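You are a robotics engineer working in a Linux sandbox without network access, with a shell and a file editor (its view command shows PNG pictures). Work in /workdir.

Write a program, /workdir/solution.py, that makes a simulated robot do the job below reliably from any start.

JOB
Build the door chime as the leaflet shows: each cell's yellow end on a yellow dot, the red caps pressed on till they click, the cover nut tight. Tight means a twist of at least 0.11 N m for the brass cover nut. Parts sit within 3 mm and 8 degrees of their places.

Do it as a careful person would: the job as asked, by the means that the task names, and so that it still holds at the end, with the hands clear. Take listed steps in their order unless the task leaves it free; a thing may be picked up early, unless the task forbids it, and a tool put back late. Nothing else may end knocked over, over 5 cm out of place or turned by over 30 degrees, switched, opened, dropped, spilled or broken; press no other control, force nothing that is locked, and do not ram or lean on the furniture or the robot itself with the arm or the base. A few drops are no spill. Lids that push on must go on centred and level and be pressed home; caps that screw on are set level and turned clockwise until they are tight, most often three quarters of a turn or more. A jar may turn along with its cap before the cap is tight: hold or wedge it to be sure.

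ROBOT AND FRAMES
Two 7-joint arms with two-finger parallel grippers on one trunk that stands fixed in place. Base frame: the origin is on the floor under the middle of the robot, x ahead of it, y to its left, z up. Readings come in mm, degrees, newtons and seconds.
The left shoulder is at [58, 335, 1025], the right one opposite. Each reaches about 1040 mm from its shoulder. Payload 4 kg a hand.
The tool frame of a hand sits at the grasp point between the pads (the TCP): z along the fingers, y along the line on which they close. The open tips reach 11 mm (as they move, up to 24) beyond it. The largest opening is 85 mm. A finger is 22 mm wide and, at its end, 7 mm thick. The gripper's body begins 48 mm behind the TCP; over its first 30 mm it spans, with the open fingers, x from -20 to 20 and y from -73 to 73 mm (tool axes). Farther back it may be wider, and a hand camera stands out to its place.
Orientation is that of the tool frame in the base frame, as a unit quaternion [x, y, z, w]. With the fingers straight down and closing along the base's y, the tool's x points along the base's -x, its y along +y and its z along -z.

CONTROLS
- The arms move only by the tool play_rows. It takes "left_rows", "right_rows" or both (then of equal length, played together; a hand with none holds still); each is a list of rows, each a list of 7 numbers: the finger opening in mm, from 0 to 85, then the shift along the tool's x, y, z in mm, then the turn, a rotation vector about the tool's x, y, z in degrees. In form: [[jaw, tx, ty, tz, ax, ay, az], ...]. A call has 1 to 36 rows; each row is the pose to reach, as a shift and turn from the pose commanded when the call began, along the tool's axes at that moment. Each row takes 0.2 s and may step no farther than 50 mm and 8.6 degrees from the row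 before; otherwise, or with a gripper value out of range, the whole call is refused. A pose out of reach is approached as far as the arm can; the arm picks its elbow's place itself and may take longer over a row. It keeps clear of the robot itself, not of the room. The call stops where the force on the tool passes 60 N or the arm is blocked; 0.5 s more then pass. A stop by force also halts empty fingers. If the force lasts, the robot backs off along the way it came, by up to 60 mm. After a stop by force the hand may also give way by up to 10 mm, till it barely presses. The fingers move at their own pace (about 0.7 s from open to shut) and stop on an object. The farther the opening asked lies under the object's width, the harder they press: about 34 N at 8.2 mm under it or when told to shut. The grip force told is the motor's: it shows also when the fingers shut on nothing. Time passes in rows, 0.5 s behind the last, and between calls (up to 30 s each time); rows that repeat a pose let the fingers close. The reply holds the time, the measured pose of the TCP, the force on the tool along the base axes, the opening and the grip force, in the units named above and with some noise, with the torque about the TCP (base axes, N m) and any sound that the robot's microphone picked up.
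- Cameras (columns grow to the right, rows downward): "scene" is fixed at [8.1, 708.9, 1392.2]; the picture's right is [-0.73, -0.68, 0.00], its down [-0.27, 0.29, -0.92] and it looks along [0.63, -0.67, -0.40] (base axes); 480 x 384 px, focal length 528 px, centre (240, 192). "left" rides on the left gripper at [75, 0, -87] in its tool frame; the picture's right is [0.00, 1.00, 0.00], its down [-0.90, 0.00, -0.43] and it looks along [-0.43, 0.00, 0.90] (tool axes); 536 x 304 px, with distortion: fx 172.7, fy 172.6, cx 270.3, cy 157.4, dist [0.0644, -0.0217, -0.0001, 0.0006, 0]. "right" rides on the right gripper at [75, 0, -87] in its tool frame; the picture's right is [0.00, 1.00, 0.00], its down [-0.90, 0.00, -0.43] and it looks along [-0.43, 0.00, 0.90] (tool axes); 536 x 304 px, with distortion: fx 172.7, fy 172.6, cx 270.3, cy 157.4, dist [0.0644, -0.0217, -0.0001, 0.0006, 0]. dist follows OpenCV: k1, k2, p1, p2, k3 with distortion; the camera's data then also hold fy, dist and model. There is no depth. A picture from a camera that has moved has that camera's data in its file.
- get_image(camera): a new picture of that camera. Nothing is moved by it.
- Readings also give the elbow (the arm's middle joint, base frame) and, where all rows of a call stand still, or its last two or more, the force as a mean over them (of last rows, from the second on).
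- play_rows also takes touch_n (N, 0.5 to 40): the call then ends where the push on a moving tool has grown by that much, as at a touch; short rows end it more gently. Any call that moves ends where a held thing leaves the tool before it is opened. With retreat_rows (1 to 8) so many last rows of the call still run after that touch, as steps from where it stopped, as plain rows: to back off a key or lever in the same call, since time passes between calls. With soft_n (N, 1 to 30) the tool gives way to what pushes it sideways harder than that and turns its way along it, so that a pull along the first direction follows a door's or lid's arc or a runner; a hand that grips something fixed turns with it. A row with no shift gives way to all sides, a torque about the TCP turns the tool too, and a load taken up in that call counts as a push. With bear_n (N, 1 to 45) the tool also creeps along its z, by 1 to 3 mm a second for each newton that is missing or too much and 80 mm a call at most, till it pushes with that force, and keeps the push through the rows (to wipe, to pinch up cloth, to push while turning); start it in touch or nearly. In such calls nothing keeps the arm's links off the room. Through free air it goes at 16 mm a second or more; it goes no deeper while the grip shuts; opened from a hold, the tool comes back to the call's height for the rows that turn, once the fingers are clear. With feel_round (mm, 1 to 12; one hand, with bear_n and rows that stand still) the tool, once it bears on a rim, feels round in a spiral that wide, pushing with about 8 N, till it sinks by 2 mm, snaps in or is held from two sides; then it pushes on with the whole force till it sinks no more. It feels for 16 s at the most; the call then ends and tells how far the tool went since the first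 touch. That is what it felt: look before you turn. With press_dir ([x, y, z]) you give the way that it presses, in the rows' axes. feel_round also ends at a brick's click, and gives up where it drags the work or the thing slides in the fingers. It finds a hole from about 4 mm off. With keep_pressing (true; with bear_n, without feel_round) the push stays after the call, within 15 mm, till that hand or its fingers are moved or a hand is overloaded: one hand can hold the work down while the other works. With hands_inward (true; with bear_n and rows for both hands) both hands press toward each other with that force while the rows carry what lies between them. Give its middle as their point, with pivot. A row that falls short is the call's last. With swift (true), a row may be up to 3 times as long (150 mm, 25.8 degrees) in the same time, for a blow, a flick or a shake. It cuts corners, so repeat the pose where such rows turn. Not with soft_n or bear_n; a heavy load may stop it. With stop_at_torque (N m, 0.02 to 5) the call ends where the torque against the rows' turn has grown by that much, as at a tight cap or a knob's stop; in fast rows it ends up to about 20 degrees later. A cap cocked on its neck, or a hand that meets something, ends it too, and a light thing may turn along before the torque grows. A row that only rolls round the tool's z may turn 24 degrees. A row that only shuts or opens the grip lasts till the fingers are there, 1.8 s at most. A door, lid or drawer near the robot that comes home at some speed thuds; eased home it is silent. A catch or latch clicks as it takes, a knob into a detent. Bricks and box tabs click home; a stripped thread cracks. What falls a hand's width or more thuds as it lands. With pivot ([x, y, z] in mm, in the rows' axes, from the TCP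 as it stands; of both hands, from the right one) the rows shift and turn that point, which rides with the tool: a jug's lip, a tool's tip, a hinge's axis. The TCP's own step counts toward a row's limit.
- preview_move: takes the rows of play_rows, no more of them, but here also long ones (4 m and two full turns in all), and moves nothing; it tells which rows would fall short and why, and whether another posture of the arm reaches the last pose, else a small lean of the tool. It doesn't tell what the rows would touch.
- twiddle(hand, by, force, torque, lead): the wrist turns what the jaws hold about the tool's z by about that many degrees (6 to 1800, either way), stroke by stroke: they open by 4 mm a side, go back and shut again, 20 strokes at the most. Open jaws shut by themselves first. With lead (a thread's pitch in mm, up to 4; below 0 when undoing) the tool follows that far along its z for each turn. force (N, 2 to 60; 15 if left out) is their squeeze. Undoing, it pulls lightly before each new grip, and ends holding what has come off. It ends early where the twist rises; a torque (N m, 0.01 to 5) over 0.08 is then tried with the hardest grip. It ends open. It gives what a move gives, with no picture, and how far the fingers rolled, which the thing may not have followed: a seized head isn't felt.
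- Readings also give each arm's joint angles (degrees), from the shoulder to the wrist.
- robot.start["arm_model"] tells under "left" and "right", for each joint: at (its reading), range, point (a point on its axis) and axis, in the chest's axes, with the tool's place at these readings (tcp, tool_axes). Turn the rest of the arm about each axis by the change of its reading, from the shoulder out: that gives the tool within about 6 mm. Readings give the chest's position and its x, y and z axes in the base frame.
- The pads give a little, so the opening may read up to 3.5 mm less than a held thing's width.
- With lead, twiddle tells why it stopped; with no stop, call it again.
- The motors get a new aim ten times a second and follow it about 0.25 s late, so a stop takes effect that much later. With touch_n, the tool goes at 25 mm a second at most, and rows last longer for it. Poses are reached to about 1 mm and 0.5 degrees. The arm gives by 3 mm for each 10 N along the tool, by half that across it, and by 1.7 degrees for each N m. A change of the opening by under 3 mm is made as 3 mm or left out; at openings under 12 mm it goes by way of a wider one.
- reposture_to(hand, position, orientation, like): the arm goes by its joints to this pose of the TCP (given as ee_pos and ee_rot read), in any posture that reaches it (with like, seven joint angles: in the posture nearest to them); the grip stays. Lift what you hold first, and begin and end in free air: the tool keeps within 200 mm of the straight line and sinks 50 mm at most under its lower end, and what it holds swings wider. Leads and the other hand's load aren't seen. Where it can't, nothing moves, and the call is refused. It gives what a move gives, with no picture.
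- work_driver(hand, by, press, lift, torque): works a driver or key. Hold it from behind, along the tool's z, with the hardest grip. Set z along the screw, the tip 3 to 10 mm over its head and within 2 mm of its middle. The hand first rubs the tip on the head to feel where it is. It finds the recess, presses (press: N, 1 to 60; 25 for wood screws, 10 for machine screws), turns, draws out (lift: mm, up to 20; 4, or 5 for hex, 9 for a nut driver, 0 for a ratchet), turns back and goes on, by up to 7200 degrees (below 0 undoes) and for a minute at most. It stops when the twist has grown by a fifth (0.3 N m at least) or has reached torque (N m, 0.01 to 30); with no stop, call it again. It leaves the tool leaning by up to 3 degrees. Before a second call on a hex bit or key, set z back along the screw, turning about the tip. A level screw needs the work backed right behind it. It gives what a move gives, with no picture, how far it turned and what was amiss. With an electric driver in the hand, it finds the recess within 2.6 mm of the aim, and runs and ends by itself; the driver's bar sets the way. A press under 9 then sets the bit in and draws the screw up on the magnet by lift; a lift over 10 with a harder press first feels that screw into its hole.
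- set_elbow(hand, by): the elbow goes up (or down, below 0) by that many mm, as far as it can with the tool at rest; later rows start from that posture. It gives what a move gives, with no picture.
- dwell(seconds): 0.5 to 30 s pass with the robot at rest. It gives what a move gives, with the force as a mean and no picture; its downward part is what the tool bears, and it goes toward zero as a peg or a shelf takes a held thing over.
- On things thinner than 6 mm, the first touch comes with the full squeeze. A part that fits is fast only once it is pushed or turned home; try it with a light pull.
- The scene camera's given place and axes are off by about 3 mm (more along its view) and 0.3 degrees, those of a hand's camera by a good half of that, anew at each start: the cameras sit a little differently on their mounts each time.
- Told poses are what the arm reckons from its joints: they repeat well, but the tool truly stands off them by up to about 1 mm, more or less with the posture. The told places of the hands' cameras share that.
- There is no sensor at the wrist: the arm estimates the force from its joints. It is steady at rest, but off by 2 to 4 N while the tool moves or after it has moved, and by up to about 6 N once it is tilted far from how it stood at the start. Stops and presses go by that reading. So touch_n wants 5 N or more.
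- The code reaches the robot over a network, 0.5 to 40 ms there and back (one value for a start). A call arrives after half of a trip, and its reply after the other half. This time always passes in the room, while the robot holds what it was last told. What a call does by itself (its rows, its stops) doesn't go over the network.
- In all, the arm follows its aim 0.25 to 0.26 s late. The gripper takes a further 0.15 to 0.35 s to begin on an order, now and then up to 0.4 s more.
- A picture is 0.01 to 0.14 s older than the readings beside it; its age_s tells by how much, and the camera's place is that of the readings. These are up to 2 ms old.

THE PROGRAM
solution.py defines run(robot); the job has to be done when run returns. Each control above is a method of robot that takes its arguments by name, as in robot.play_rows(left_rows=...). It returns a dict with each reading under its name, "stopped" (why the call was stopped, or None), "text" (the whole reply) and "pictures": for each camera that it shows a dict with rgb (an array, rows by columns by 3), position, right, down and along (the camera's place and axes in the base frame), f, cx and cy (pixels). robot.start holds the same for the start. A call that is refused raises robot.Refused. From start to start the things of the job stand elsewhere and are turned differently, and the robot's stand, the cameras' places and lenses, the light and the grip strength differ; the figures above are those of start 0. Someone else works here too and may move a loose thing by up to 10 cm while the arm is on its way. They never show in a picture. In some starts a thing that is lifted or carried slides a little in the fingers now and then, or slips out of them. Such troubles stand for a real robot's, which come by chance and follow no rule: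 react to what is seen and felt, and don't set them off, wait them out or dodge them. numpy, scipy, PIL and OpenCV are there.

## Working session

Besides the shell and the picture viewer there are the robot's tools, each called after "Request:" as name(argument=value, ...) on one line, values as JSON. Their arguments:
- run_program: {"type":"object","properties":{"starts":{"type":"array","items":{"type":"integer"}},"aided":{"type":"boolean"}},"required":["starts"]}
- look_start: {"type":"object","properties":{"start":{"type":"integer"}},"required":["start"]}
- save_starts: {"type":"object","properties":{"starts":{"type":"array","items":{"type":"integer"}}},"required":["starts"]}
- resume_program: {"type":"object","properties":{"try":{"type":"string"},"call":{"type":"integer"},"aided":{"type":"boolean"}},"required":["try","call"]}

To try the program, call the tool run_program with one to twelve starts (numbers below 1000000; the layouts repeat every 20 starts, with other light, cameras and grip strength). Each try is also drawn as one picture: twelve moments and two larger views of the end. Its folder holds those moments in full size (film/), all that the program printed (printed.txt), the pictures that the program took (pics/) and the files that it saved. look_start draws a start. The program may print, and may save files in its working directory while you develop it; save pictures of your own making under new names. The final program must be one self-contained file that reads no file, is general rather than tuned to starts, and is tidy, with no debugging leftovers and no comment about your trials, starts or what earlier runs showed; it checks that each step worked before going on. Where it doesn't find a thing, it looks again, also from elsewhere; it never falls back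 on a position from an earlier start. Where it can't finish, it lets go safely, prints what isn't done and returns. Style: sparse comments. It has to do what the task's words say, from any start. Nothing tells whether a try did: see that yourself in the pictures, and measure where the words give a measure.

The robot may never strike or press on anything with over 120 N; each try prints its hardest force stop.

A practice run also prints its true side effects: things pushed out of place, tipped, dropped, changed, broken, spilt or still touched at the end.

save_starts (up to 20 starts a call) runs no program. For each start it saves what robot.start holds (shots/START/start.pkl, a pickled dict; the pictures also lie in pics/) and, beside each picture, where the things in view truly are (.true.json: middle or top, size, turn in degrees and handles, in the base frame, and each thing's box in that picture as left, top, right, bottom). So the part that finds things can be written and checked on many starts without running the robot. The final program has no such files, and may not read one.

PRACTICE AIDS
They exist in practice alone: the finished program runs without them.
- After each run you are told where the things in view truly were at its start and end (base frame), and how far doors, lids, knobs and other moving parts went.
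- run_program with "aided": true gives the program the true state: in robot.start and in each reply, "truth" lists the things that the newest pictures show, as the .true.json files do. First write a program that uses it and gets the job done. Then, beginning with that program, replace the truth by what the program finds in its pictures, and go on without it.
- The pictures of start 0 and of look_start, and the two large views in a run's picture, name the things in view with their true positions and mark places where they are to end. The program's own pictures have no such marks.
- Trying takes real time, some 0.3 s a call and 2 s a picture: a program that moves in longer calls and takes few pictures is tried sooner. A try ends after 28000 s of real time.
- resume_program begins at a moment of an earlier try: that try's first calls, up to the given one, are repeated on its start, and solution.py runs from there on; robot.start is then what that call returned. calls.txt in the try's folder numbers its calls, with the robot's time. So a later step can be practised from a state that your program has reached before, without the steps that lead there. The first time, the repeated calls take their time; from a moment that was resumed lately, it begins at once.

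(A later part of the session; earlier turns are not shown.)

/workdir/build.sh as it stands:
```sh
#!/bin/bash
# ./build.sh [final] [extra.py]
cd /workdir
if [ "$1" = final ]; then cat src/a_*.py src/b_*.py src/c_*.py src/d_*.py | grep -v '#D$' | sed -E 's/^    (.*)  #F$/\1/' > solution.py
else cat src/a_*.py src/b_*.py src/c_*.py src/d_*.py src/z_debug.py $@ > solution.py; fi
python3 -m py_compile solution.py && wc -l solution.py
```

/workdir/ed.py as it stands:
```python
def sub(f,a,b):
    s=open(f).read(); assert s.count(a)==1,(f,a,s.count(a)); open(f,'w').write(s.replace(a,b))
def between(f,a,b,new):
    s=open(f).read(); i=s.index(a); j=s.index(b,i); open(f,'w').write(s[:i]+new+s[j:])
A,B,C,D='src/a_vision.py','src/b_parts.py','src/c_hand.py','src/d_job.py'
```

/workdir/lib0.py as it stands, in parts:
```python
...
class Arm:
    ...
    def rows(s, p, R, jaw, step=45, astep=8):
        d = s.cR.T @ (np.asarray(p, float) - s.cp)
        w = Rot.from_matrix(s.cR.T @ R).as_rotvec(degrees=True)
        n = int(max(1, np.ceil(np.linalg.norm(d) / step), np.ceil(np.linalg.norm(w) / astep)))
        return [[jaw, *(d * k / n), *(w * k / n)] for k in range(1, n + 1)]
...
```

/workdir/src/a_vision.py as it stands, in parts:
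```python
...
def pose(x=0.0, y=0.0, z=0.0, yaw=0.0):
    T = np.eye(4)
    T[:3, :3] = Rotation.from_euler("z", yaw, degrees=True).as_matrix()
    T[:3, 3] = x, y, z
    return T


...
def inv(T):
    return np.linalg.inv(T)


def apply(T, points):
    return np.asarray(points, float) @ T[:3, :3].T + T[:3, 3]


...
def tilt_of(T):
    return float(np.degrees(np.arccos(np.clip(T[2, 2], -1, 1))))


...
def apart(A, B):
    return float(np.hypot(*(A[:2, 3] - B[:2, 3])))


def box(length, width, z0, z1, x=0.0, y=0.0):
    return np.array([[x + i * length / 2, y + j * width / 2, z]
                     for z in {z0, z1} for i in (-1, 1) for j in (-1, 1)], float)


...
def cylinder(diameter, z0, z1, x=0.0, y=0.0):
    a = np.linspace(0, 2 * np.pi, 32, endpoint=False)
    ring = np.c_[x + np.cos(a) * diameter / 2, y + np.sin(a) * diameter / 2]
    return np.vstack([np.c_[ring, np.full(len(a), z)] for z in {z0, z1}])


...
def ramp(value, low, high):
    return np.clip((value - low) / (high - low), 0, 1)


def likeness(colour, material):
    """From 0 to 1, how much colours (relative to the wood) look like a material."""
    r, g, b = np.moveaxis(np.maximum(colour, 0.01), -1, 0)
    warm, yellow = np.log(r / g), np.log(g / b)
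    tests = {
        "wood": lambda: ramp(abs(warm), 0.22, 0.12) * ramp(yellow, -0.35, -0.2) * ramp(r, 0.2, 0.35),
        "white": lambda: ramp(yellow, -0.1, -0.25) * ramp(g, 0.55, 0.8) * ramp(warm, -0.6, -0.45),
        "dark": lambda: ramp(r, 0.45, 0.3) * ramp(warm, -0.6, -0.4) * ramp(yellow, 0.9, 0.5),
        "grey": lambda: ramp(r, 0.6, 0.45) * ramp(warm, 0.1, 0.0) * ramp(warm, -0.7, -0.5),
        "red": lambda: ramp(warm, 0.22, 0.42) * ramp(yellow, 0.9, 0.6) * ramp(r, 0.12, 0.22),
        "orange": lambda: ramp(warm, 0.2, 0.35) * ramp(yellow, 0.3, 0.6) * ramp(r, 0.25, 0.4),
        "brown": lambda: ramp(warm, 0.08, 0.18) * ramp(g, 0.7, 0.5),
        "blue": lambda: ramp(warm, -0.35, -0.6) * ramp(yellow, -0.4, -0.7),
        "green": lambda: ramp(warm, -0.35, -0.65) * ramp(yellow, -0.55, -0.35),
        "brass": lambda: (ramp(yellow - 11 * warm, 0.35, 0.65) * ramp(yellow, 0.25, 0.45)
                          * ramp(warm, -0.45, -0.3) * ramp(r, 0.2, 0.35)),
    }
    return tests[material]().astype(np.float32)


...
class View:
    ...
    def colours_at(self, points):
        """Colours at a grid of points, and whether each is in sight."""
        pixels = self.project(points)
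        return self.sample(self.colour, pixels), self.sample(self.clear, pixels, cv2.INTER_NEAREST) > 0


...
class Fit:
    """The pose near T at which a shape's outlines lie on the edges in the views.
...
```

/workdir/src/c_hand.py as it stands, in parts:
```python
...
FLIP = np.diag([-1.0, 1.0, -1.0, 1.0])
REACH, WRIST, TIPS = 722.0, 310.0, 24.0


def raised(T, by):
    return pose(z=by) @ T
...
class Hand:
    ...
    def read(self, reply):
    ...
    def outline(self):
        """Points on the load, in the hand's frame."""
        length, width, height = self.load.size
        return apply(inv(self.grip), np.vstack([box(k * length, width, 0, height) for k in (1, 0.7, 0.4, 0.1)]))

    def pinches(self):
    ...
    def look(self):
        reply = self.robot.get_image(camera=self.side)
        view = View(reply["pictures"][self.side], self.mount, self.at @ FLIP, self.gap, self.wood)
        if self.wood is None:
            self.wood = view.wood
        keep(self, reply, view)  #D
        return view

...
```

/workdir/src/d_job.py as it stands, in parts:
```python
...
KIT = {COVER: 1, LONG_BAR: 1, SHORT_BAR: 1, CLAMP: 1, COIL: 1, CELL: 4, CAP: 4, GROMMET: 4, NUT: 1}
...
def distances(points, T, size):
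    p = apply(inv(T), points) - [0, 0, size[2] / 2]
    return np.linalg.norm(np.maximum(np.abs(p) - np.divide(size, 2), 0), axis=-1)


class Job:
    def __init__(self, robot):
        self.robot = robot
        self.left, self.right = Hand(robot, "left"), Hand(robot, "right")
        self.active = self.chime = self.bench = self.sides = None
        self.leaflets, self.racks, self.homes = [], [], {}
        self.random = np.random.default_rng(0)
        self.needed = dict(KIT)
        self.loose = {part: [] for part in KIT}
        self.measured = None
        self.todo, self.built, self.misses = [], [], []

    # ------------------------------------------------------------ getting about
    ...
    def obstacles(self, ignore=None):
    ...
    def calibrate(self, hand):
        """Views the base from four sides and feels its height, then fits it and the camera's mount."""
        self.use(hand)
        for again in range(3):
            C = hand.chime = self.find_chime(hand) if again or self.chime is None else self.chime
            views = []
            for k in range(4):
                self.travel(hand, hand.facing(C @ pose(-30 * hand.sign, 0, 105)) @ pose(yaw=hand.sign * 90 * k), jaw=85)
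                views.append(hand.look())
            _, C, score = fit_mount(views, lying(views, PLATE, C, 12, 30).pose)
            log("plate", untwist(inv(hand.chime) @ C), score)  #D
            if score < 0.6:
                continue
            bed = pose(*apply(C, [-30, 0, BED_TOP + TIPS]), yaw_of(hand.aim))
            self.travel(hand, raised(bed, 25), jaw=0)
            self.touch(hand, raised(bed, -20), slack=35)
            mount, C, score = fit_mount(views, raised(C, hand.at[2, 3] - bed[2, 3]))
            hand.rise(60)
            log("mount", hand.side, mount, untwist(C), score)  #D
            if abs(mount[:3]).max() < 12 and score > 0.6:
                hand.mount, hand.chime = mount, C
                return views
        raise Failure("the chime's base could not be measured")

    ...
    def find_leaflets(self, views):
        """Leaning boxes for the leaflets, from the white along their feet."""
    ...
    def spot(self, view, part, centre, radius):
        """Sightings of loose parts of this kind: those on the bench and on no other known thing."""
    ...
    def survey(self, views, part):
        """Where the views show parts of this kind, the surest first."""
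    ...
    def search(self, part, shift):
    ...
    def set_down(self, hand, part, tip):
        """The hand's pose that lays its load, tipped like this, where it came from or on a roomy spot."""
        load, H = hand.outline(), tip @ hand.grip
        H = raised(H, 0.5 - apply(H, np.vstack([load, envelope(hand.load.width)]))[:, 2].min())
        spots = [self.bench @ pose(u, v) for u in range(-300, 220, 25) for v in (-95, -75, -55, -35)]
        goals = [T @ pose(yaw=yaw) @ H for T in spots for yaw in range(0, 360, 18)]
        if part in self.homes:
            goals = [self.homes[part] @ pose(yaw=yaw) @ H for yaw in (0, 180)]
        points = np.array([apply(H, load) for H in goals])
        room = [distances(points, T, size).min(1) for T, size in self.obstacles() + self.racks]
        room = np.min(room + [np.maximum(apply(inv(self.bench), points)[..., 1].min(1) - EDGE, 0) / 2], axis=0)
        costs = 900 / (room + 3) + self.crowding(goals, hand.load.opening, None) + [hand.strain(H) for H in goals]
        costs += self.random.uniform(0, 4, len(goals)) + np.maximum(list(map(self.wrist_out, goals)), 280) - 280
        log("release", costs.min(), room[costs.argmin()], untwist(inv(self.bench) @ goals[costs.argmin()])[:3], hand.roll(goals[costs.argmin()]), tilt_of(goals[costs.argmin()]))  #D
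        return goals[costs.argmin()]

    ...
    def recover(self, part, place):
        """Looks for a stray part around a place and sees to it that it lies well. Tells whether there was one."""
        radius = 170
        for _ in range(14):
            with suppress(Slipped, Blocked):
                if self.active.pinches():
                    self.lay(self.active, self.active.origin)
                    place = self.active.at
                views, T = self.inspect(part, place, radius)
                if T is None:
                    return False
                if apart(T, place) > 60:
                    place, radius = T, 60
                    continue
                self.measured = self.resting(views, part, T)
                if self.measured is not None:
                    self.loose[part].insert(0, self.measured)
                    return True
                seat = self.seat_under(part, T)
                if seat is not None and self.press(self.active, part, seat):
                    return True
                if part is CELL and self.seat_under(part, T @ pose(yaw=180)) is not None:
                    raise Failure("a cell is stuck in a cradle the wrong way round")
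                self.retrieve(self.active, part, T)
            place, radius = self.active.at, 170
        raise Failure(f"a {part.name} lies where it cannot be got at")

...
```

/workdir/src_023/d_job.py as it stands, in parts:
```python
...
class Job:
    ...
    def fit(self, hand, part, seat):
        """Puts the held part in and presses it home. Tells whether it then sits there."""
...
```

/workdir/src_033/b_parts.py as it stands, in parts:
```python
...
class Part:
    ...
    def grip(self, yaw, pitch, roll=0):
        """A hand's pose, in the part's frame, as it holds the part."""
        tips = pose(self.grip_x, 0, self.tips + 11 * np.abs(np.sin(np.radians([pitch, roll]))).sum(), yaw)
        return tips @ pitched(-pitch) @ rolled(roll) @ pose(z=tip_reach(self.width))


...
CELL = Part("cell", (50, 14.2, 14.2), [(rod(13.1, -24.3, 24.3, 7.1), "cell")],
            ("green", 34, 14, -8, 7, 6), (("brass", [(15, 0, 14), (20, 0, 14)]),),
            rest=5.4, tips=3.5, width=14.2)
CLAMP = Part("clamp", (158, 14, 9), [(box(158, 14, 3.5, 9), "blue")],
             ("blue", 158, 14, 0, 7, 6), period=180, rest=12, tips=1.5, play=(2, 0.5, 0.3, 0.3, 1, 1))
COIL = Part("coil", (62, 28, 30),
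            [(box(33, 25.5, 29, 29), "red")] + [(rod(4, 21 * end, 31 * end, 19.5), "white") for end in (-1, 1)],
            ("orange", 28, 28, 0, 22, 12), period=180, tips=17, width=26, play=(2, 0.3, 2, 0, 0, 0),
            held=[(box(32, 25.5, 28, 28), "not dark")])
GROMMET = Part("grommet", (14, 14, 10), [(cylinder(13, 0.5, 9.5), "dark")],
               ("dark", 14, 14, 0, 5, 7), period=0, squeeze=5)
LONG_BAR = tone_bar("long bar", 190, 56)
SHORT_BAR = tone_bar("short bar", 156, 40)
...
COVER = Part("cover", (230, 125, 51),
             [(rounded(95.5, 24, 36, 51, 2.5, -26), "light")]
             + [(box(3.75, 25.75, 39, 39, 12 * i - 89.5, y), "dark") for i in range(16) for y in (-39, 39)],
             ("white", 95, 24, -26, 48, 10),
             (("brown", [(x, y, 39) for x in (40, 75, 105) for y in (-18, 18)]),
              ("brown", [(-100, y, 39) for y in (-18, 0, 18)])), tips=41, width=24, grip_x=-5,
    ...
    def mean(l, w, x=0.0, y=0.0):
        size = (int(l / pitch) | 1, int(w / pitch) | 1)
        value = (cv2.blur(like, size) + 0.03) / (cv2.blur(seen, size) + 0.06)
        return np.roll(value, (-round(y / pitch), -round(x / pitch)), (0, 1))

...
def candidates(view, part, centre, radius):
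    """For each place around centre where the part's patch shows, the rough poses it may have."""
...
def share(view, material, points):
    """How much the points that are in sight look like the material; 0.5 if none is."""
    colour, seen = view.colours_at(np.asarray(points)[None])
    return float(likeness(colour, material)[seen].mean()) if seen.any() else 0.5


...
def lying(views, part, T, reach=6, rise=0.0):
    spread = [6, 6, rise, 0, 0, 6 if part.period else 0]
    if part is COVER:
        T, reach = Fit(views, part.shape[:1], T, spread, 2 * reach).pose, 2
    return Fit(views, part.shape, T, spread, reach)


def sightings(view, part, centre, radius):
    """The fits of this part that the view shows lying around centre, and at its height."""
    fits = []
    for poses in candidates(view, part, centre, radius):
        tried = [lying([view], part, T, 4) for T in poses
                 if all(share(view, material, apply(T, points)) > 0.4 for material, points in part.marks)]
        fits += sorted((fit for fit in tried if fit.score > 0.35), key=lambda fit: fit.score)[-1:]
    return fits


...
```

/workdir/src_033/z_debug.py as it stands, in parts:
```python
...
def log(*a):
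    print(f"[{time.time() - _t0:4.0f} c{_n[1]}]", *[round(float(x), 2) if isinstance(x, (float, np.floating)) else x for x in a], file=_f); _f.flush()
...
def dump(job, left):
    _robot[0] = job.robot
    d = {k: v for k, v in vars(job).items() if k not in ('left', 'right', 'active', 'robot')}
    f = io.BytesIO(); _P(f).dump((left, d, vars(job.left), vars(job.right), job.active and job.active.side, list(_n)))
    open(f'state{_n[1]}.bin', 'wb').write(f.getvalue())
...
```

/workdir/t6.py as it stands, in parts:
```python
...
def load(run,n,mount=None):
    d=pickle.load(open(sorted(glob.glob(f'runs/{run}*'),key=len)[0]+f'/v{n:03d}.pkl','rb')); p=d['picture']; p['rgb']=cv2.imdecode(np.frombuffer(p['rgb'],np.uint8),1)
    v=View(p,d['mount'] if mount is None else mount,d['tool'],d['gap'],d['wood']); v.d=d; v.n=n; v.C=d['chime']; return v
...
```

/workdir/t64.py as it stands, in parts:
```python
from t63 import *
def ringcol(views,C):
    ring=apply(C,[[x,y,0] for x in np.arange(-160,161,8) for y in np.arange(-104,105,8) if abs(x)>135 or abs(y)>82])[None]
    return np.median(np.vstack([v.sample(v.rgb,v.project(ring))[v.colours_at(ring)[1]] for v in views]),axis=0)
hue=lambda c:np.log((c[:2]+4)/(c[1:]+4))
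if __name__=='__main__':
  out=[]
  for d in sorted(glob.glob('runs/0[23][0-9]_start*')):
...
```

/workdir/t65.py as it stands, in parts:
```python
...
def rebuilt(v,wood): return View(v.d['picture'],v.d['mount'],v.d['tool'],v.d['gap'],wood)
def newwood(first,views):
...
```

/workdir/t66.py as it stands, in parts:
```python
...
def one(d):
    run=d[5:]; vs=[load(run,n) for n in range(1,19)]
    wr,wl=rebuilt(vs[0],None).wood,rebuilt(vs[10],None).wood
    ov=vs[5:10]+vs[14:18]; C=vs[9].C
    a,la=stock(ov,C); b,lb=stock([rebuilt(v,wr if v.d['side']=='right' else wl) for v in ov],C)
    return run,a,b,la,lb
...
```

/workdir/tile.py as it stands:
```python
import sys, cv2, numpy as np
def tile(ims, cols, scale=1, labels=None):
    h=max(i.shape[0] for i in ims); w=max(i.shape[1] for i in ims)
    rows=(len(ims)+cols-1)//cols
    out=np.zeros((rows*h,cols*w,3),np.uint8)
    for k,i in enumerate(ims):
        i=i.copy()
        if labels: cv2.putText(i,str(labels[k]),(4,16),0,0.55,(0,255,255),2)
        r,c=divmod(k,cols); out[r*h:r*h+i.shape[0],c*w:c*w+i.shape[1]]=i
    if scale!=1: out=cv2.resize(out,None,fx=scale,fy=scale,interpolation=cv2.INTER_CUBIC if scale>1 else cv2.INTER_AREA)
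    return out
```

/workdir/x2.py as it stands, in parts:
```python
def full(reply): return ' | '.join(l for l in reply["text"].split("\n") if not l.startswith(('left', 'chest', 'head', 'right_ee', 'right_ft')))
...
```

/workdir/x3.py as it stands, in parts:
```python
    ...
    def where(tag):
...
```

View /workdir/mine/o.png

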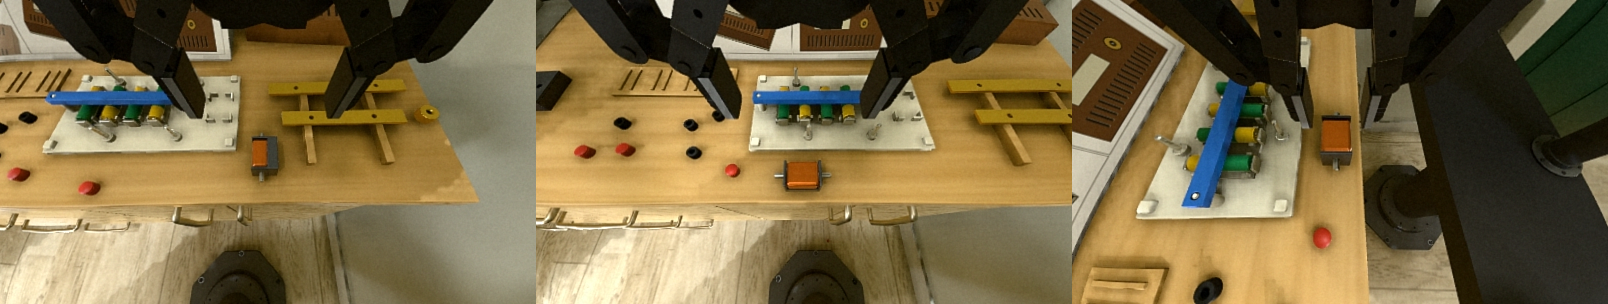

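```bash
cd /workdir && python3 - <<'E'
from ed import *
sub(C, """        return apply(inv(self.grip), np.vstack([box(k * length, width, 0, height) for k in (1, 0.7, 0.4, 0.1)]))
""", """        boxes = [box(k * length, j * width, 0, height) for k in (1, 0.7, 0.4, 0.1) for j in (1, 0.6, 0.2)]
        return apply(inv(self.grip), np.vstack(boxes))
""")
sub(C, """        if self.wood is None:
            self.wood = view.wood
""", "")
sub(C, """REACH, WRIST, TIPS = 722.0, 310.0, 24.0
""", """REACH, WRIST, TIPS = 722.0, 310.0, 24.0
# The gripper's body and the wrist lie within BULK of these points.
SPINE, BULK = np.array([(0, y, 60) for y in range(-40, 41, 20)] + [(0, 0, z) for z in range(80, 300, 20)]), 50.0
""")
sub(D, """                views.append(hand.look())
            _, C, score""", """                views.append(hand.look())
                hand.wood = views[-1].wood
            _, C, score""")
sub(D, """        self.todo, self.built, self.misses = [], [], []
""", """        self.todo, self.built, self.misses, self.laid = [], [], [], []
""")
sub(D, """        costs += self.random.uniform(0, 4, len(goals)) + np.maximum(list(map(self.wrist_out, goals)), 280) - 280
""", """        spines = np.array([apply(H, SPINE) for H in goals])
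        costs += 5 * np.maximum(BULK - np.min([distances(spines, *b).min(1) for b in self.obstacles()], axis=0), 0)
        costs += np.maximum(list(map(self.wrist_out, goals)), 280) - 280
        costs += [sum(25 * np.exp(-(apart(H, earlier) / 40) ** 2) for earlier in self.laid) for H in goals]
        self.laid.append(goals[costs.argmin()])
""")
sub(D, """tilt_of(goals[costs.argmin()]))  #D
        return goals[costs.argmin()]""", """tilt_of(goals[costs.argmin()]), min(distances(spines[costs.argmin()], *b).min() for b in self.obstacles()))  #D
        return self.laid[-1]""")
sub(D, """        radius = 170
        for _ in range(14):""", """        radius, self.laid = 170, []
        for _ in range(14):""")
sub(D, '''"""The hand's pose that lays its load, tipped like this, where it came from or on a roomy spot."""''',
 '''"""The hand's pose that lays its load, tipped like this, where it came from or on a fresh, roomy spot."""''')
s=open('t66.py').read()
s=s.replace("wr,wl=rebuilt(vs[0],None).wood,rebuilt(vs[10],None).wood","wr,wl=newwood(vs[1],vs[2:5])[1],newwood(vs[10],vs[11:14])[1]")
open('t66.py','w').write(s)
E
sed -n '/def look/,/return view/p' src/c_hand.py; cat t53.py | head -30; OMP_NUM_THREADS=1 OPENBLAS_NUM_THREADS=1 timeout 3000 python3 t66.py > mine/t66.txt 2>&1; cat mine/t66.txt
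```

```text
    def look(self):
        reply = self.robot.get_image(camera=self.side)
        view = View(reply["pictures"][self.side], self.mount, self.at @ FLIP, self.gap, self.wood)
        keep(self, reply, view)  #D
        return view
# offline: plan + route from a dumped state
from t6 import *
import io
exec(open('src/z_debug.py').read().replace("open('log.txt', 'w')","sys.stdout").split('_read0')[0])
def log(*a): pass
class R: pass
def state(f):
    left,d,l,r,a,n=_U(io.BytesIO(open(f,'rb').read())).load()
    job=Job.__new__(Job); vars(job).update(d); job.misses=[]
    for s,v in (('left',l),('right',r)):
        h=Hand.__new__(Hand); vars(h).update(v); setattr(job,s,h)
    job.active=a and getattr(job,a); return job
if __name__=='__main__':
  for f in sorted(glob.glob(f'runs/{sys.argv[1]}/state*.bin'),key=lambda f:int(f.split('state')[1][:-4])):
    job=state(f); part,seat=job.todo[0]
    if not job.loose[part]: continue
    cost,G,hand,T=min(((*job.plan(hand,part,T,seat),hand,T) for T in job.likely(part) for hand in (job.left,job.right)),key=lambda o:o[0])
    job.loose[part]=[P for P in job.loose[part] if P is not T]
    hand.aim=raised(T@G,12); hand.load,hand.grip,hand.gap=part,G,part.width
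    S=job.turned(hand,seat); yaw=yaw_of(S@G)
    goal=hand.chime@pose(0,40*np.sin(np.radians(yaw)),max(100,job.cruise(hand)),yaw)
    t=time.time(); way=job.route(hand,goal,0,LANE)
    print(part.name,round(cost),(inv(job.chime)@T)[:2,3].round(),f'{time.time()-t:.2f}s',' '.join('%.0f:%.0f'%tuple((inv(job.chime)@H@inv(G))[[0,2],3]) for H in way[::2]))
Still running in the background as job /tmp/bash_jobs.1000/429487e38cce (pid 15102).
```

```bash
cd /workdir && cat mine/t66.txt; python3 - <<'E'
from t65 import *
R=pickle.load(open('mine/t66.pkl','rb'))
for run,a,b,_,_ in R:
    g=lambda s,p,n:round((s[p.name]+[(0,0)]*4)[n-1][1],1)
    bad=[(p.name,g(a,p,n),g(b,p,n)) for p,n in KIT.items() if g(b,p,n)<0.6*g(a,p,n)+0.01 or g(a,p,n)<0.6*g(b,p,n)]
    if bad: print(run,bad)
E
```

```text
cover old weakest [0.   0.81 0.97] mean 1.51 extra [0 0 0] margin 0.00
cover new weakest [0.   0.81 0.97] mean 1.51 extra [0 0 0] margin 0.00
long bar old weakest [0.61 0.72 0.72] mean 1.32 extra [0.61 0.86 0.97] margin 0.12
long bar new weakest [0.61 0.61 0.72] mean 1.27 extra [0.5  0.75 0.97] margin 0.10
short bar old weakest [0.49 0.61 0.61] mean 1.43 extra [0 0 0] margin 0.49
short bar new weakest [0.49 0.61 0.72] mean 1.41 extra [0 0 0] margin 0.49
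clamp old weakest [0.81 1.62 1.81] mean 1.98 extra [0.   0.   0.81] margin 0.00
clamp new weakest [1.45 1.81 1.81] mean 1.99 extra [0 0 0] margin 1.45
coil old weakest [0.57 0.97 0.97] mean 1.49 extra [0 0 0] margin 0.57
coil new weakest [0.   0.97 0.97] mean 1.47 extra [0 0 0] margin 0.00
cell old weakest [0.   0.49 0.81] mean 1.70 extra [0.81 0.81 0.81] margin 0.00
cell new weakest [0.   0.   0.49] mean 1.65 extra [0.81 0.81 0.81] margin 0.00
cap old weakest [0.   1.   1.13] mean 1.66 extra [0 0 0] margin 0.00
cap new weakest [0.   1.   1.13] mean 1.66 extra [0 0 0] margin 0.00
grommet old weakest [0. 1. 2.] mean 1.94 extra [0.   0.   0.49] margin 0.00
grommet new weakest [0. 0. 1.] mean 1.87 extra [0.   0.49 0.5 ] margin 0.00
nut old weakest [0.64 0.81 0.81] mean 2.30 extra [0 0 0] margin 0.64
nut new weakest [0.49 0.81 0.81] mean 2.23 extra [0 0 0] margin 0.49
[]
020_start20 [('cover', 0, 0), ('clamp', 0.8, 1.5), ('coil', 0.6, 0), ('cell', 0, 0), ('cap', 0, 0), ('grommet', 0, 0)]
030_start44 [('cell', 1.1, 0)]
030_start46 [('grommet', 2.0, 1.0)]
030_start48 [('grommet', 2.0, 1.0)]
030_start55 [('grommet', 1.0, 0)]
```

```bash
cd /workdir && python3 - <<'E'
from t65 import *
R={r[0]:r for r in pickle.load(open('mine/t66.pkl','rb'))}
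for run,part in (('030_start44',CELL),('030_start55',GROMMET),('030_start46',GROMMET)):
    print(run,R[run][1][part.name],R[run][2][part.name])
    vs=[load(run,n) for n in range(1,19)]; wl=newwood(vs[10],vs[11:14])[1]; C=vs[9].C
    P=R[run][1][part.name][3][0]; P=np.r_[P,C[2,3]+part.rest]
    for v in vs[14:18]:
        for u in (v,rebuilt(v,wl)):
            fits=sightings(u,part,P,15); T=fits[0].pose if fits else pose(*P)
            ring=apply(T,cylinder(part.size[0]+24,0,0)); c,seen=u.colours_at(ring[None])
            print('  ',v.n,u.wood,hue(u.wood),len(candidates(u,part,P,15)),[round(f.score,1) for f in fits],'ring %.2f'%share(u,'wood',ring), np.median(np.log(c[...,:2]/c[...,1:])[seen],axis=0) if seen.any() else '',end=' ||')
        print()
E
```

```text
030_start44 [([516.0, 41.0], 1.9200000000000004), ([512.0, 86.0], 1.7700000000000002), ([505.0, 130.0], 1.66), ([498.0, 175.0], 1.1300000000000001)] [([516.0, 41.0], 2.0900000000000003), ([505.0, 130.0], 1.81), ([512.0, 86.0], 1.7700000000000002)]
   15 [138.  99.  44.] [0.32 0.76] 1 [0.7] ring 0.84 [0.03 0.03] ||   15 [135.  95.  37.] [0.34 0.88] 1 [0.6] ring 0.84 [ 0.01 -0.09] ||
   16 [166. 118.  54.] [0.33 0.74] 1 [0.8] ring 1.00 [0.04 0.14] ||   16 [157. 111.  47.] [0.34 0.81] 1 [0.8] ring 1.00 [0.04 0.07] ||
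   17 [139.   98.5  40. ] [0.33 0.85] 0 [] ring 0.50  ||   17 [151. 103.  38.] [0.37 0.94] 0 [] ring 0.50  ||
   18 [175. 124.  57.] [0.34 0.74] 1 [] ring 0.92 [0.02 0.06] ||   18 [152. 105.  41.] [0.36 0.88] 1 [] ring 0.91 [-0.   -0.08] ||
030_start55 [([419.0, 38.0], 3.0), ([448.0, 156.0], 2.0), ([470.0, 302.0], 2.0), ([407.0, 398.0], 1.0)] [([419.0, 38.0], 3.0), ([448.0, 156.0], 2.0), ([470.0, 302.0], 2.0)]
   15 [149. 110.  50.] [0.29 0.75] 1 [1.0] ring 0.62 [-0.02 -0.15] ||   15 [140. 102.  42.] [0.31 0.83] 1 [1.0] ring 0.54 [-0.03 -0.23] ||
   16 [149. 110.  50.] [0.29 0.75] 1 [1.0] ring 0.59 [-0.04 -0.22] ||   16 [140. 101.  43.] [0.32 0.8 ] 1 [1.0] ring 0.34 [-0.06 -0.28] ||
   17 [141. 102.  45.] [0.31 0.77] 0 [] ring 0.50  ||   17 [136.  99.  41.] [0.31 0.83] 0 [] ring 0.50  ||
   18 [137. 100.  45.] [0.3  0.75] 0 [] ring 0.50  ||   18 [127.  92.  39.] [0.31 0.8 ] 0 [] ring 0.50  ||
030_start46 [([325.0, 128.0], 2.0), ([332.0, -95.0], 2.0), ([343.0, 341.0], 2.0), ([602.0, 379.0], 2.0)] [([325.0, 128.0], 2.0), ([332.0, -95.0], 2.0), ([602.0, 379.0], 2.0), ([344.0, 342.0], 1.0)]
   15 [139. 100.  44.] [0.32 0.77] 0 [] ring 0.50  ||   15 [125.  90.  34.] [0.32 0.91] 0 [] ring 0.50  ||
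   16 [157. 114.  53.] [0.31 0.73] 1 [1.0] ring 1.00 [0.02 0.14] ||   16 [143. 102.  41.] [0.33 0.86] 1 [1.0] ring 1.00 [0.   0.01] ||
   17 [155. 110.  47.] [0.33 0.8 ] 1 [1.0] ring 1.00 [0.01 0.27] ||   17 [149. 105.  41.] [0.34 0.88] 1 [1.0] ring 1.00 [0.   0.19] ||
   18 [153. 109.  47.] [0.33 0.8 ] 1 [0.7] ring 0.50 [-0.06 -0.26] ||   18 [138.  98.  39.] [0.33 0.86] 1 [0.7] ring 0.49 [-0.06 -0.32] ||<stdin>:11: RuntimeWarning: invalid value encountered in divide
```

```bash
cd /workdir && python3 - <<'E'
from ed import *
sub(A, "ramp(yellow, -0.35, -0.2) * ramp(r, 0.2, 0.35),\n        \"white\"", "ramp(yellow, -0.42, -0.28) * ramp(r, 0.2, 0.35),\n        \"white\"")
E
python3 - <<'E'
from t65 import *
run='030_start44'; part=CELL
vs=[load(run,n) for n in range(1,19)]; wl=newwood(vs[10],vs[11:14])[1]; wr=newwood(vs[1],vs[2:5])[1]; C=vs[9].C
ov=[rebuilt(v,wr if v.d['side']=='right' else wl) for v in vs[5:10]+vs[14:18]]
j=object.__new__(Job); j.chime=j.bench=C; j.leaflets=[]; j.built=[]; j.needed=dict(KIT); j.loose={p:[] for p in KIT}
j.find_leaflets(ov)
for p in (COVER,LONG_BAR,SHORT_BAR,CLAMP,COIL,CELL): j.loose[p]=j.survey(ov,p)
for v in ov[5:]:
    centre=np.r_[apply(v.tool,[-30,0,0])[:2],C[2,3]+part.rest]
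    print([c[0][:2,3].round() for c in candidates(v,part,centre,240)]); print([(f.pose[:2,3].round(),round(f.score,2)) for f in sightings(v,part,centre,240)])
E
```

```text
leaflet -634 -390 102
leaflet -326 102 102
stock cover [([685.0, -388.0], [0.9, 0.9])]
stock long bar [([504.0, -388.0], [0.7, 0.7, 0.8])]
stock short bar [([455.0, -376.0], [0.8, 0.8, 0.7])]
stock clamp [([409.0, -364.0], [1.0, 1.0])]
stock coil [([577.0, -355.0], [0.4, 0.6, 0.5, 0.6, 0.7])]
stock cell [([516.0, 41.0], [0.9, 0.8, 0.8]), ([505.0, 130.0], [0.9, 0.8, 0.6]), ([512.0, 86.0], [0.8, 0.8, 0.7])]
[array([498., 174.]), array([506., 130.]), array([520.,  44.]), array([514.,  86.])]
[(array([498., 175.]), 0.64), (array([505., 130.]), 0.91), (array([512.,  86.]), 0.81)]
[array([520.,  41.]), array([514.,  85.]), array([506., 129.]), array([500., 175.])]
[(array([519.,  42.]), 0.77), (array([513.,  87.]), 0.78), (array([506., 133.]), 0.84)]
[]
[]
[array([522.,  44.]), array([516.,  86.]), array([510., 130.]), array([504., 176.])]
[(array([520.,  42.]), 0.78), (array([515.,  87.]), 0.67), (array([508., 131.]), 0.63)]
```

```bash
cd /workdir && python3 - <<'E'
from t65 import *
run='030_start44'; part=CELL
vs=[load(run,n) for n in range(1,19)]; wl=newwood(vs[10],vs[11:14])[1]; C=vs[9].C
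for v in vs[14:18]:
    v=rebuilt(v,wl)
    centre=np.r_[apply(v.tool,[-30,0,0])[:2],C[2,3]+part.rest]
    for poses in candidates(v,part,centre,240):
        out=[]
        for T in poses:
            c,seen=v.colours_at(apply(T,part.marks[0][1])[None]); out.append((share(v,'brass',apply(T,part.marks[0][1])),np.log(c[0,:,:2]/c[0,:,1:]).ravel(),c[0,:,1],lying([v],part,T,4).score))
        o=max(out,key=lambda o:o[0]+o[3]); print(v.n,poses[0][:2,3].round(),'share %.2f'%o[0],o[1],o[2],'fit %.2f'%o[3])
E
python3 t6.py 030_start44 1.4 2 16 18
```

```text
Traceback (most recent call last):
  File "<stdin>", line 11, in <module>
AttributeError: 'View' object has no attribute 'n'
```

View /workdir/mine/o.png

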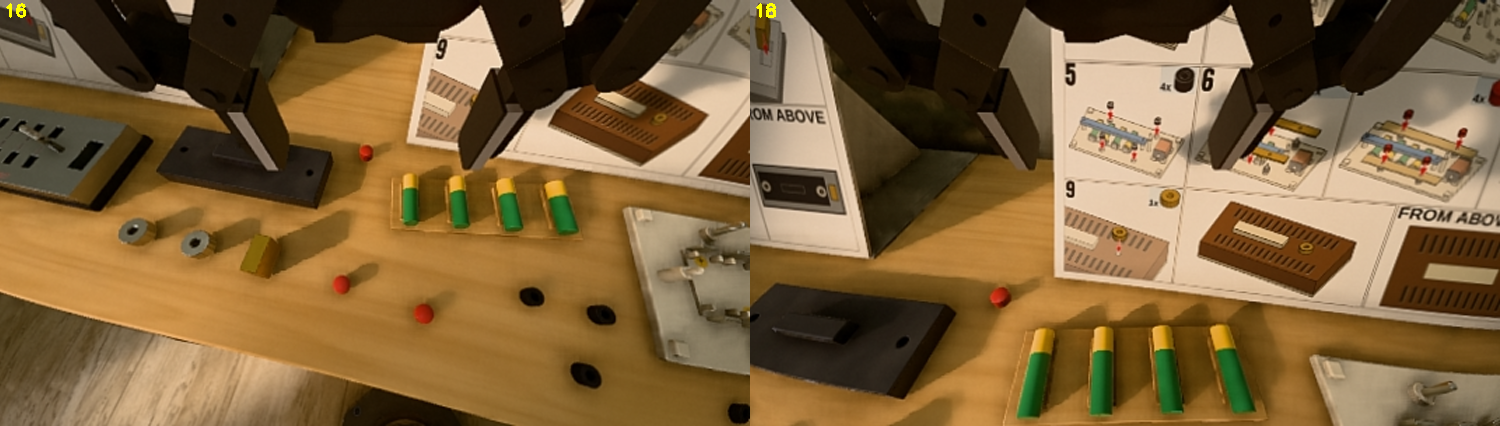

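```bash
cd /workdir && cat > t68.py <<'E'
from t65 import *
from multiprocessing import Pool
cv2.setNumThreads(1)
def one(d):
    run=d[5:]; vs=[load(run,n) for n in range(1,20)]; wl=newwood(vs[10],vs[11:14])[1]; C=vs[9].C; out=[]
    for n in (14,15,17,18):
        v=rebuilt(vs[n],wl); centre=np.r_[apply(v.tool,[-30,0,0])[:2],C[2,3]+CELL.rest]
        for poses in candidates(v,CELL,centre,240):
            if max(lying([v],CELL,T,4).score for T in poses)<0.55: continue
            for T in poses:
                c,seen=v.colours_at(apply(T,CELL.marks[0][1])[None])
                if seen.all(): out.append((run,n+1,T[0,0]>0,c[0],T[:2,3]))
    return out
if __name__=='__main__':
    ds=[d for d in sorted(glob.glob('runs/0[23][0-9]_start*')) if d[5:8] in ('020','022','030','033','035') and os.path.exists(d+'/v019.pkl') and d!='runs/020_start20']
    R=sum(Pool(2).map(one,ds,1),[]); pickle.dump(R,open('mine/t68.pkl','wb'))
E
OMP_NUM_THREADS=1 OPENBLAS_NUM_THREADS=1 python3 t68.py; python3 - <<'E'
from t65 import *
R=pickle.load(open('mine/t68.pkl','rb'))
c=np.array([r[3] for r in R]); pos=np.array([r[2] for r in R]); b=likeness(c,'brass').mean(1)
print(len(R),pos.sum(),'true missed',(b[pos]<=.4).sum(),'false hit',(b[~pos]>.4).sum())
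im=np.full((420,1240,3),255,np.uint8)
for ci,p in zip(c,pos):
    for r,g,bl in ci:
        w,y=np.log(r/g),np.log(g/bl); col=(0,0,220) if p else (200,100,0)
        cv2.circle(im,(int(300+w*1000),int(310-y*130)),1,col,-1); cv2.circle(im,(int(620+g*230),int(310-(y-5*w)*130)),1,col,-1)
cv2.line(im,(300,0),(300,420),(0,0,0)); cv2.line(im,(0,310),(1240,310),(0,0,0)); cv2.line(im,(850,0),(850,420),(0,0,0)); cv2.line(im,(0,180),(1240,180),(150,150,150))
cv2.imwrite('mine/o.png',im)
E
```

```text
1387 705 true missed 25 false hit 167
```

View /workdir/mine/o.png

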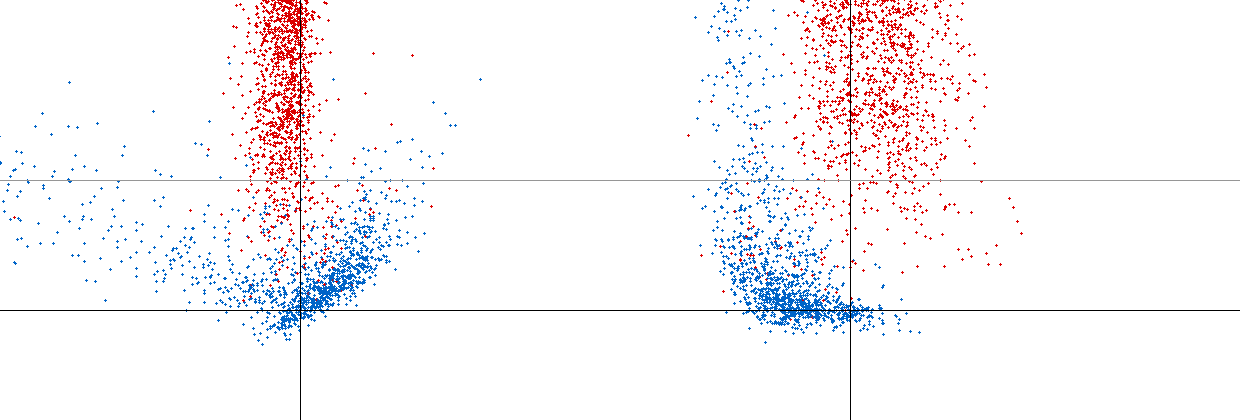

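```bash
cd /workdir && python3 - <<'E'
from t65 import *
R=pickle.load(open('mine/t68.pkl','rb'))
c=np.array([r[3] for r in R]); pos=np.array([r[2] for r in R])
r,g,b=np.moveaxis(np.maximum(c,.01),-1,0); w,y=np.log(r/g),np.log(g/b); res=[]
for a in (3,5,7):
  for k in (0.5,1,1.5,2):
    for t in (0.1,0.2,0.3,0.4,0.5):
      for w0 in (-.1,-.14):
        s=(ramp(y-a*w+k*(g-1),t-.15,t+.15)*ramp(w,w0-.03,w0+.03)).mean(1)
        res.append(((s[pos]<=.4).sum()+(s[~pos]>.4).sum(),(s[pos]<=.4).sum(),(s[~pos]>.4).sum(),a,k,t,w0))
for x in sorted(res)[:8]: print(*x)
s=(ramp(y-5*w+1.5*(g-1),.15,.45)*ramp(w,-.13,-.07)).mean(1)
for i in np.where((s>.4)!=pos)[0]: print(R[i][0],R[i][1],pos[i],R[i][4].round(),w[i],y[i],g[i])
E
```

```text
22 20 2 3 1.5 0.4 -0.1
25 19 6 3 2 0.3 -0.1
25 24 1 3 2 0.4 -0.1
26 19 7 3 1.5 0.3 -0.1
26 19 7 3 2 0.3 -0.14
26 20 6 3 1.5 0.4 -0.14
26 24 2 3 1.5 0.5 -0.1
26 24 2 3 2 0.4 -0.14
020_start24 16 True [518.  39.] [0.03 0.02] [0.56 0.37] [0.89 0.84]
020_start24 18 True [522.  41.] [0.06 0.03] [0.95 0.84] [0.58 0.56]
020_start26 16 False [448. 226.] [-0.08  0.07] [1.02 0.72] [0.43 0.48]
020_start26 16 False [442. 272.] [-0.07  0.07] [1.9  0.64] [0.33 0.49]
020_start26 18 False [437. 317.] [-0.01 -0.04] [-0.07 -0.11] [1.01 1.22]
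020_start30 18 True [578. 158.] [0.1  0.09] [0.92 0.94] [0.49 0.44]
020_start31 15 True [519. 211.] [0.04 0.04] [0.22 0.15] [0.85 0.84]
022_start34 18 True [629.  80.] [0.04 0.03] [0.75 0.71] [0.55 0.59]
022_start35 18 True [547. 260.] [0.13 0.05] [0.8  0.19] [0.45 0.74]
022_start36 18 True [514. 125.] [0.04 0.07] [0.65 0.56] [0.61 0.64]
022_start37 19 True [498. 303.] [0.01 0.02] [0.13 0.08] [1.01 0.98]
022_start40 18 True [626. 130.] [0.05 0.03] [1.17 0.86] [0.48 0.56]
022_start41 18 True [521.  71.] [0.04 0.02] [0.52 0.39] [0.59 0.64]
022_start42 16 True [504.  69.] [0.03 0.03] [0.55 0.23] [0.88 0.88]
030_start44 15 False [490. 130.] [-0.06  0.07] [0.05 0.19] [1.13 0.97]
030_start44 16 False [484. 171.] [-0.07  0.05] [-0.02  0.21] [1.11 0.92]
030_start45 15 False [459. 220.] [-0.05 -0.  ] [-0.06 -0.16] [1.15 1.21]
030_start45 19 False [461. 174.] [-0.06  0.07] [0.11 0.33] [1.02 0.85]
030_start48 15 True [575. 224.] [0.03 0.07] [0.47 0.74] [0.76 0.52]
030_start50 18 True [578. 158.] [0.06 0.06] [0.92 0.85] [0.56 0.52]
030_start52 15 True [565. 281.] [-0.01  0.03] [0.33 0.37] [0.76 0.61]
033_start56 18 True [503. 124.] [-0.29  0.13] [0.71 1.09] [0.47 0.35]
033_start57 19 False [527. 169.] [-0.05  0.12] [1.11 1.22] [0.42 0.41]
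033_start58 16 False [512. 177.] [-0.49  0.  ] [1.41 1.49] [0.39 0.34]
033_start60 18 True [629. 130.] [0.07 0.06] [0.75 0.71] [0.52 0.55]
033_start62 16 True [502.  69.] [0.02 0.02] [0.44 0.2 ] [0.79 0.79]
033_start63 18 True [532.  81.] [0.04 0.03] [0.95 0.55] [0.5  0.57]
033_start66 19 True [471. 179.] [0.04 0.07] [0.8  0.77] [0.7  0.58]
033_start66 19 False [449. 225.] [-0.05  0.09] [1.18 0.73] [0.4  0.48]
035_start78 16 False [513. 177.] [-0.41  0.03] [1.77 1.78] [0.35 0.34]
```

```bash
cd /workdir && sed -i 's/            for T in poses:/            for T in [lying([v],CELL,T,4).pose for T in poses]:/' t68.py && OMP_NUM_THREADS=1 OPENBLAS_NUM_THREADS=1 python3 t68.py; python3 - <<'E'
from t65 import *
R=pickle.load(open('mine/t68.pkl','rb'))
c=np.array([r[3] for r in R]); pos=np.array([r[2] for r in R])
r,g,b=np.moveaxis(np.maximum(c,.01),-1,0); w,y=np.log(r/g),np.log(g/b); res=[]
s=likeness(c,'brass').mean(1); print('brass',(s[pos]<=.4).sum(),(s[~pos]>.4).sum())
for a in (3,5,7):
  for k in (0.5,1,1.5,2):
    for t in (0.1,0.2,0.3,0.4,0.5):
      for w0 in (-.1,-.14):
        s=(ramp(y-a*w+k*(g-1),t-.15,t+.15)*ramp(w,w0-.03,w0+.03)).mean(1)
        res.append(((s[pos]<=.4).sum()+(s[~pos]>.4).sum(),(s[pos]<=.4).sum(),(s[~pos]>.4).sum(),a,k,t,w0))
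for x in sorted(res)[:6]: print(*x)
s=(ramp(y-3*w+1.5*(g-1),.25,.55)*ramp(w,-.14,-.08)).mean(1)
for i in np.where((s>.4)!=pos)[0]: print(R[i][0],R[i][1],pos[i],R[i][4].round(),w[i],y[i],g[i])
E
```

```text
brass 0 131
1 0 1 3 1.5 0.5 -0.14
1 0 1 3 2 0.5 -0.14
2 0 2 3 1.5 0.4 -0.14
2 0 2 3 2 0.4 -0.14
3 0 3 5 2 0.5 -0.14
3 3 0 3 1.5 0.4 -0.1
020_start26 18 True [458. 273.] [-0.11 -0.14] [1.62 1.36] [1.31 1.36]
```

```bash
cd /workdir && python3 - <<'E'
from ed import *
sub(A, """        "brass": lambda: (ramp(""", """        "yellow": lambda: ramp(yellow - 3 * warm + 1.5 * g, 1.75, 2.05) * ramp(warm, -0.17, -0.11),
        "brass": lambda: (ramp(""")
sub(B, """(("brass", [(15, 0, 14), (20, 0, 14)]),)""", """(("yellow", [(15, 0, 14), (20, 0, 14)]),)""")
sub(B, """        tried = [lying([view], part, T, 4) for T in poses
                 if all(share(view, material, apply(T, points)) > 0.4 for material, points in part.marks)]
        fits += sorted((fit for fit in tried if fit.score > 0.35), key=lambda fit: fit.score)[-1:]
""", """        tried = [fit for fit in (lying([view], part, T, 4) for T in poses) if fit.score > 0.35
                 and all(share(view, material, apply(fit.pose, points)) > 0.4 for material, points in part.marks)]
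        fits += sorted(tried, key=lambda fit: fit.score)[-1:]
""")
E
python3 - <<'E'
import glob,re
n=0;rows=[]
for f in sorted(glob.glob('/workdir/runs/03[035]_start*/log.txt')):
    tag=''
    for l in open(f):
        if ' view ' in l: tag=l.split()[-1]; vn=l.split('view ')[1].split()[0]
        if '] held ' in l and tag=='cell':
            m=re.search(r'held \[.*?\] ([0-9.]+) (\d+)',l); rows.append((float(m[1]),int(m[2]),f[14:25],vn,l.split()[-1]))
print(len(rows),sum(s>0.6 and k>100 for s,k,*_ in rows),sorted(rows)[:6],sorted(rows,key=lambda r:r[1])[:4])
E
```

```text
107 0 [(0.41, 16, '030_start47', '22', 'True'), (0.45, 17, '030_start55', '26', 'True'), (0.47, 18, '030_start50', '22', 'True'), (0.47, 19, '030_start55', '20', 'True'), (0.48, 20, '030_start55', '24', 'True'), (0.5, 17, '030_start45', '20', 'True')] [(0.41, 16, '030_start47', '22', 'True'), (0.5, 17, '030_start45', '20', 'True'), (0.45, 17, '030_start55', '26', 'True'), (0.47, 18, '030_start50', '22', 'True')]
```

```bash
cd /workdir && python3 - <<'E'
from t65 import *
rows=[]
for f in sorted(glob.glob('runs/0[23][0235]_start*/log.txt')):
    run=f.split('/')[1]
    if run[:3] not in ('020','022','030','033','035'): continue
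    ns=[int(l.split('view ')[1].split()[0]) for l in open(f) if ' view ' in l and l.rstrip().endswith('offer cell')]
    if not ns: continue
    wl=newwood(load(run,11),[load(run,k) for k in (12,13,14)])[1]
    for n in ns[:4]:
        v=load(run,n)
        if v.d['side']!='left' or not 10<v.gap<16: continue
        v=rebuilt(v,wl); o=[]
        for yaw in (0,180):
            T=Fit([v],CELL.shape,v.tool@FLIP@inv(CELL.grip(yaw,0)),CELL.play,4).pose
            pts=apply(T,CELL.marks[0][1]); c,seen=v.colours_at(pts[None])
            o.append((share(v,'brass',pts),share(v,'yellow',pts),seen.sum(),np.log(c[0,:,:2]/c[0,:,1:]).ravel(),c[0,:,1]))
        rows.append((run,n,o))
print(len(rows))
import collections
print(collections.Counter(tuple((a>.4,b>.4,int(s)) for a,b,s,*_ in o) for _,_,o in rows))
for run,n,o in rows:
    for a,b,s,h,g in o:
        if a>.4 and b<.8 and s: print(run,n,round(a,2),round(b,2),h,g)
E
```

```text
192
Counter({((True, True, 2), (False, False, 2)): 186, ((False, False, 2), (True, True, 2)): 6})
```

```bash
cd /workdir
cp -r src src_038 && ./build.sh xinj.py
```

```text
1732 solution.py
```

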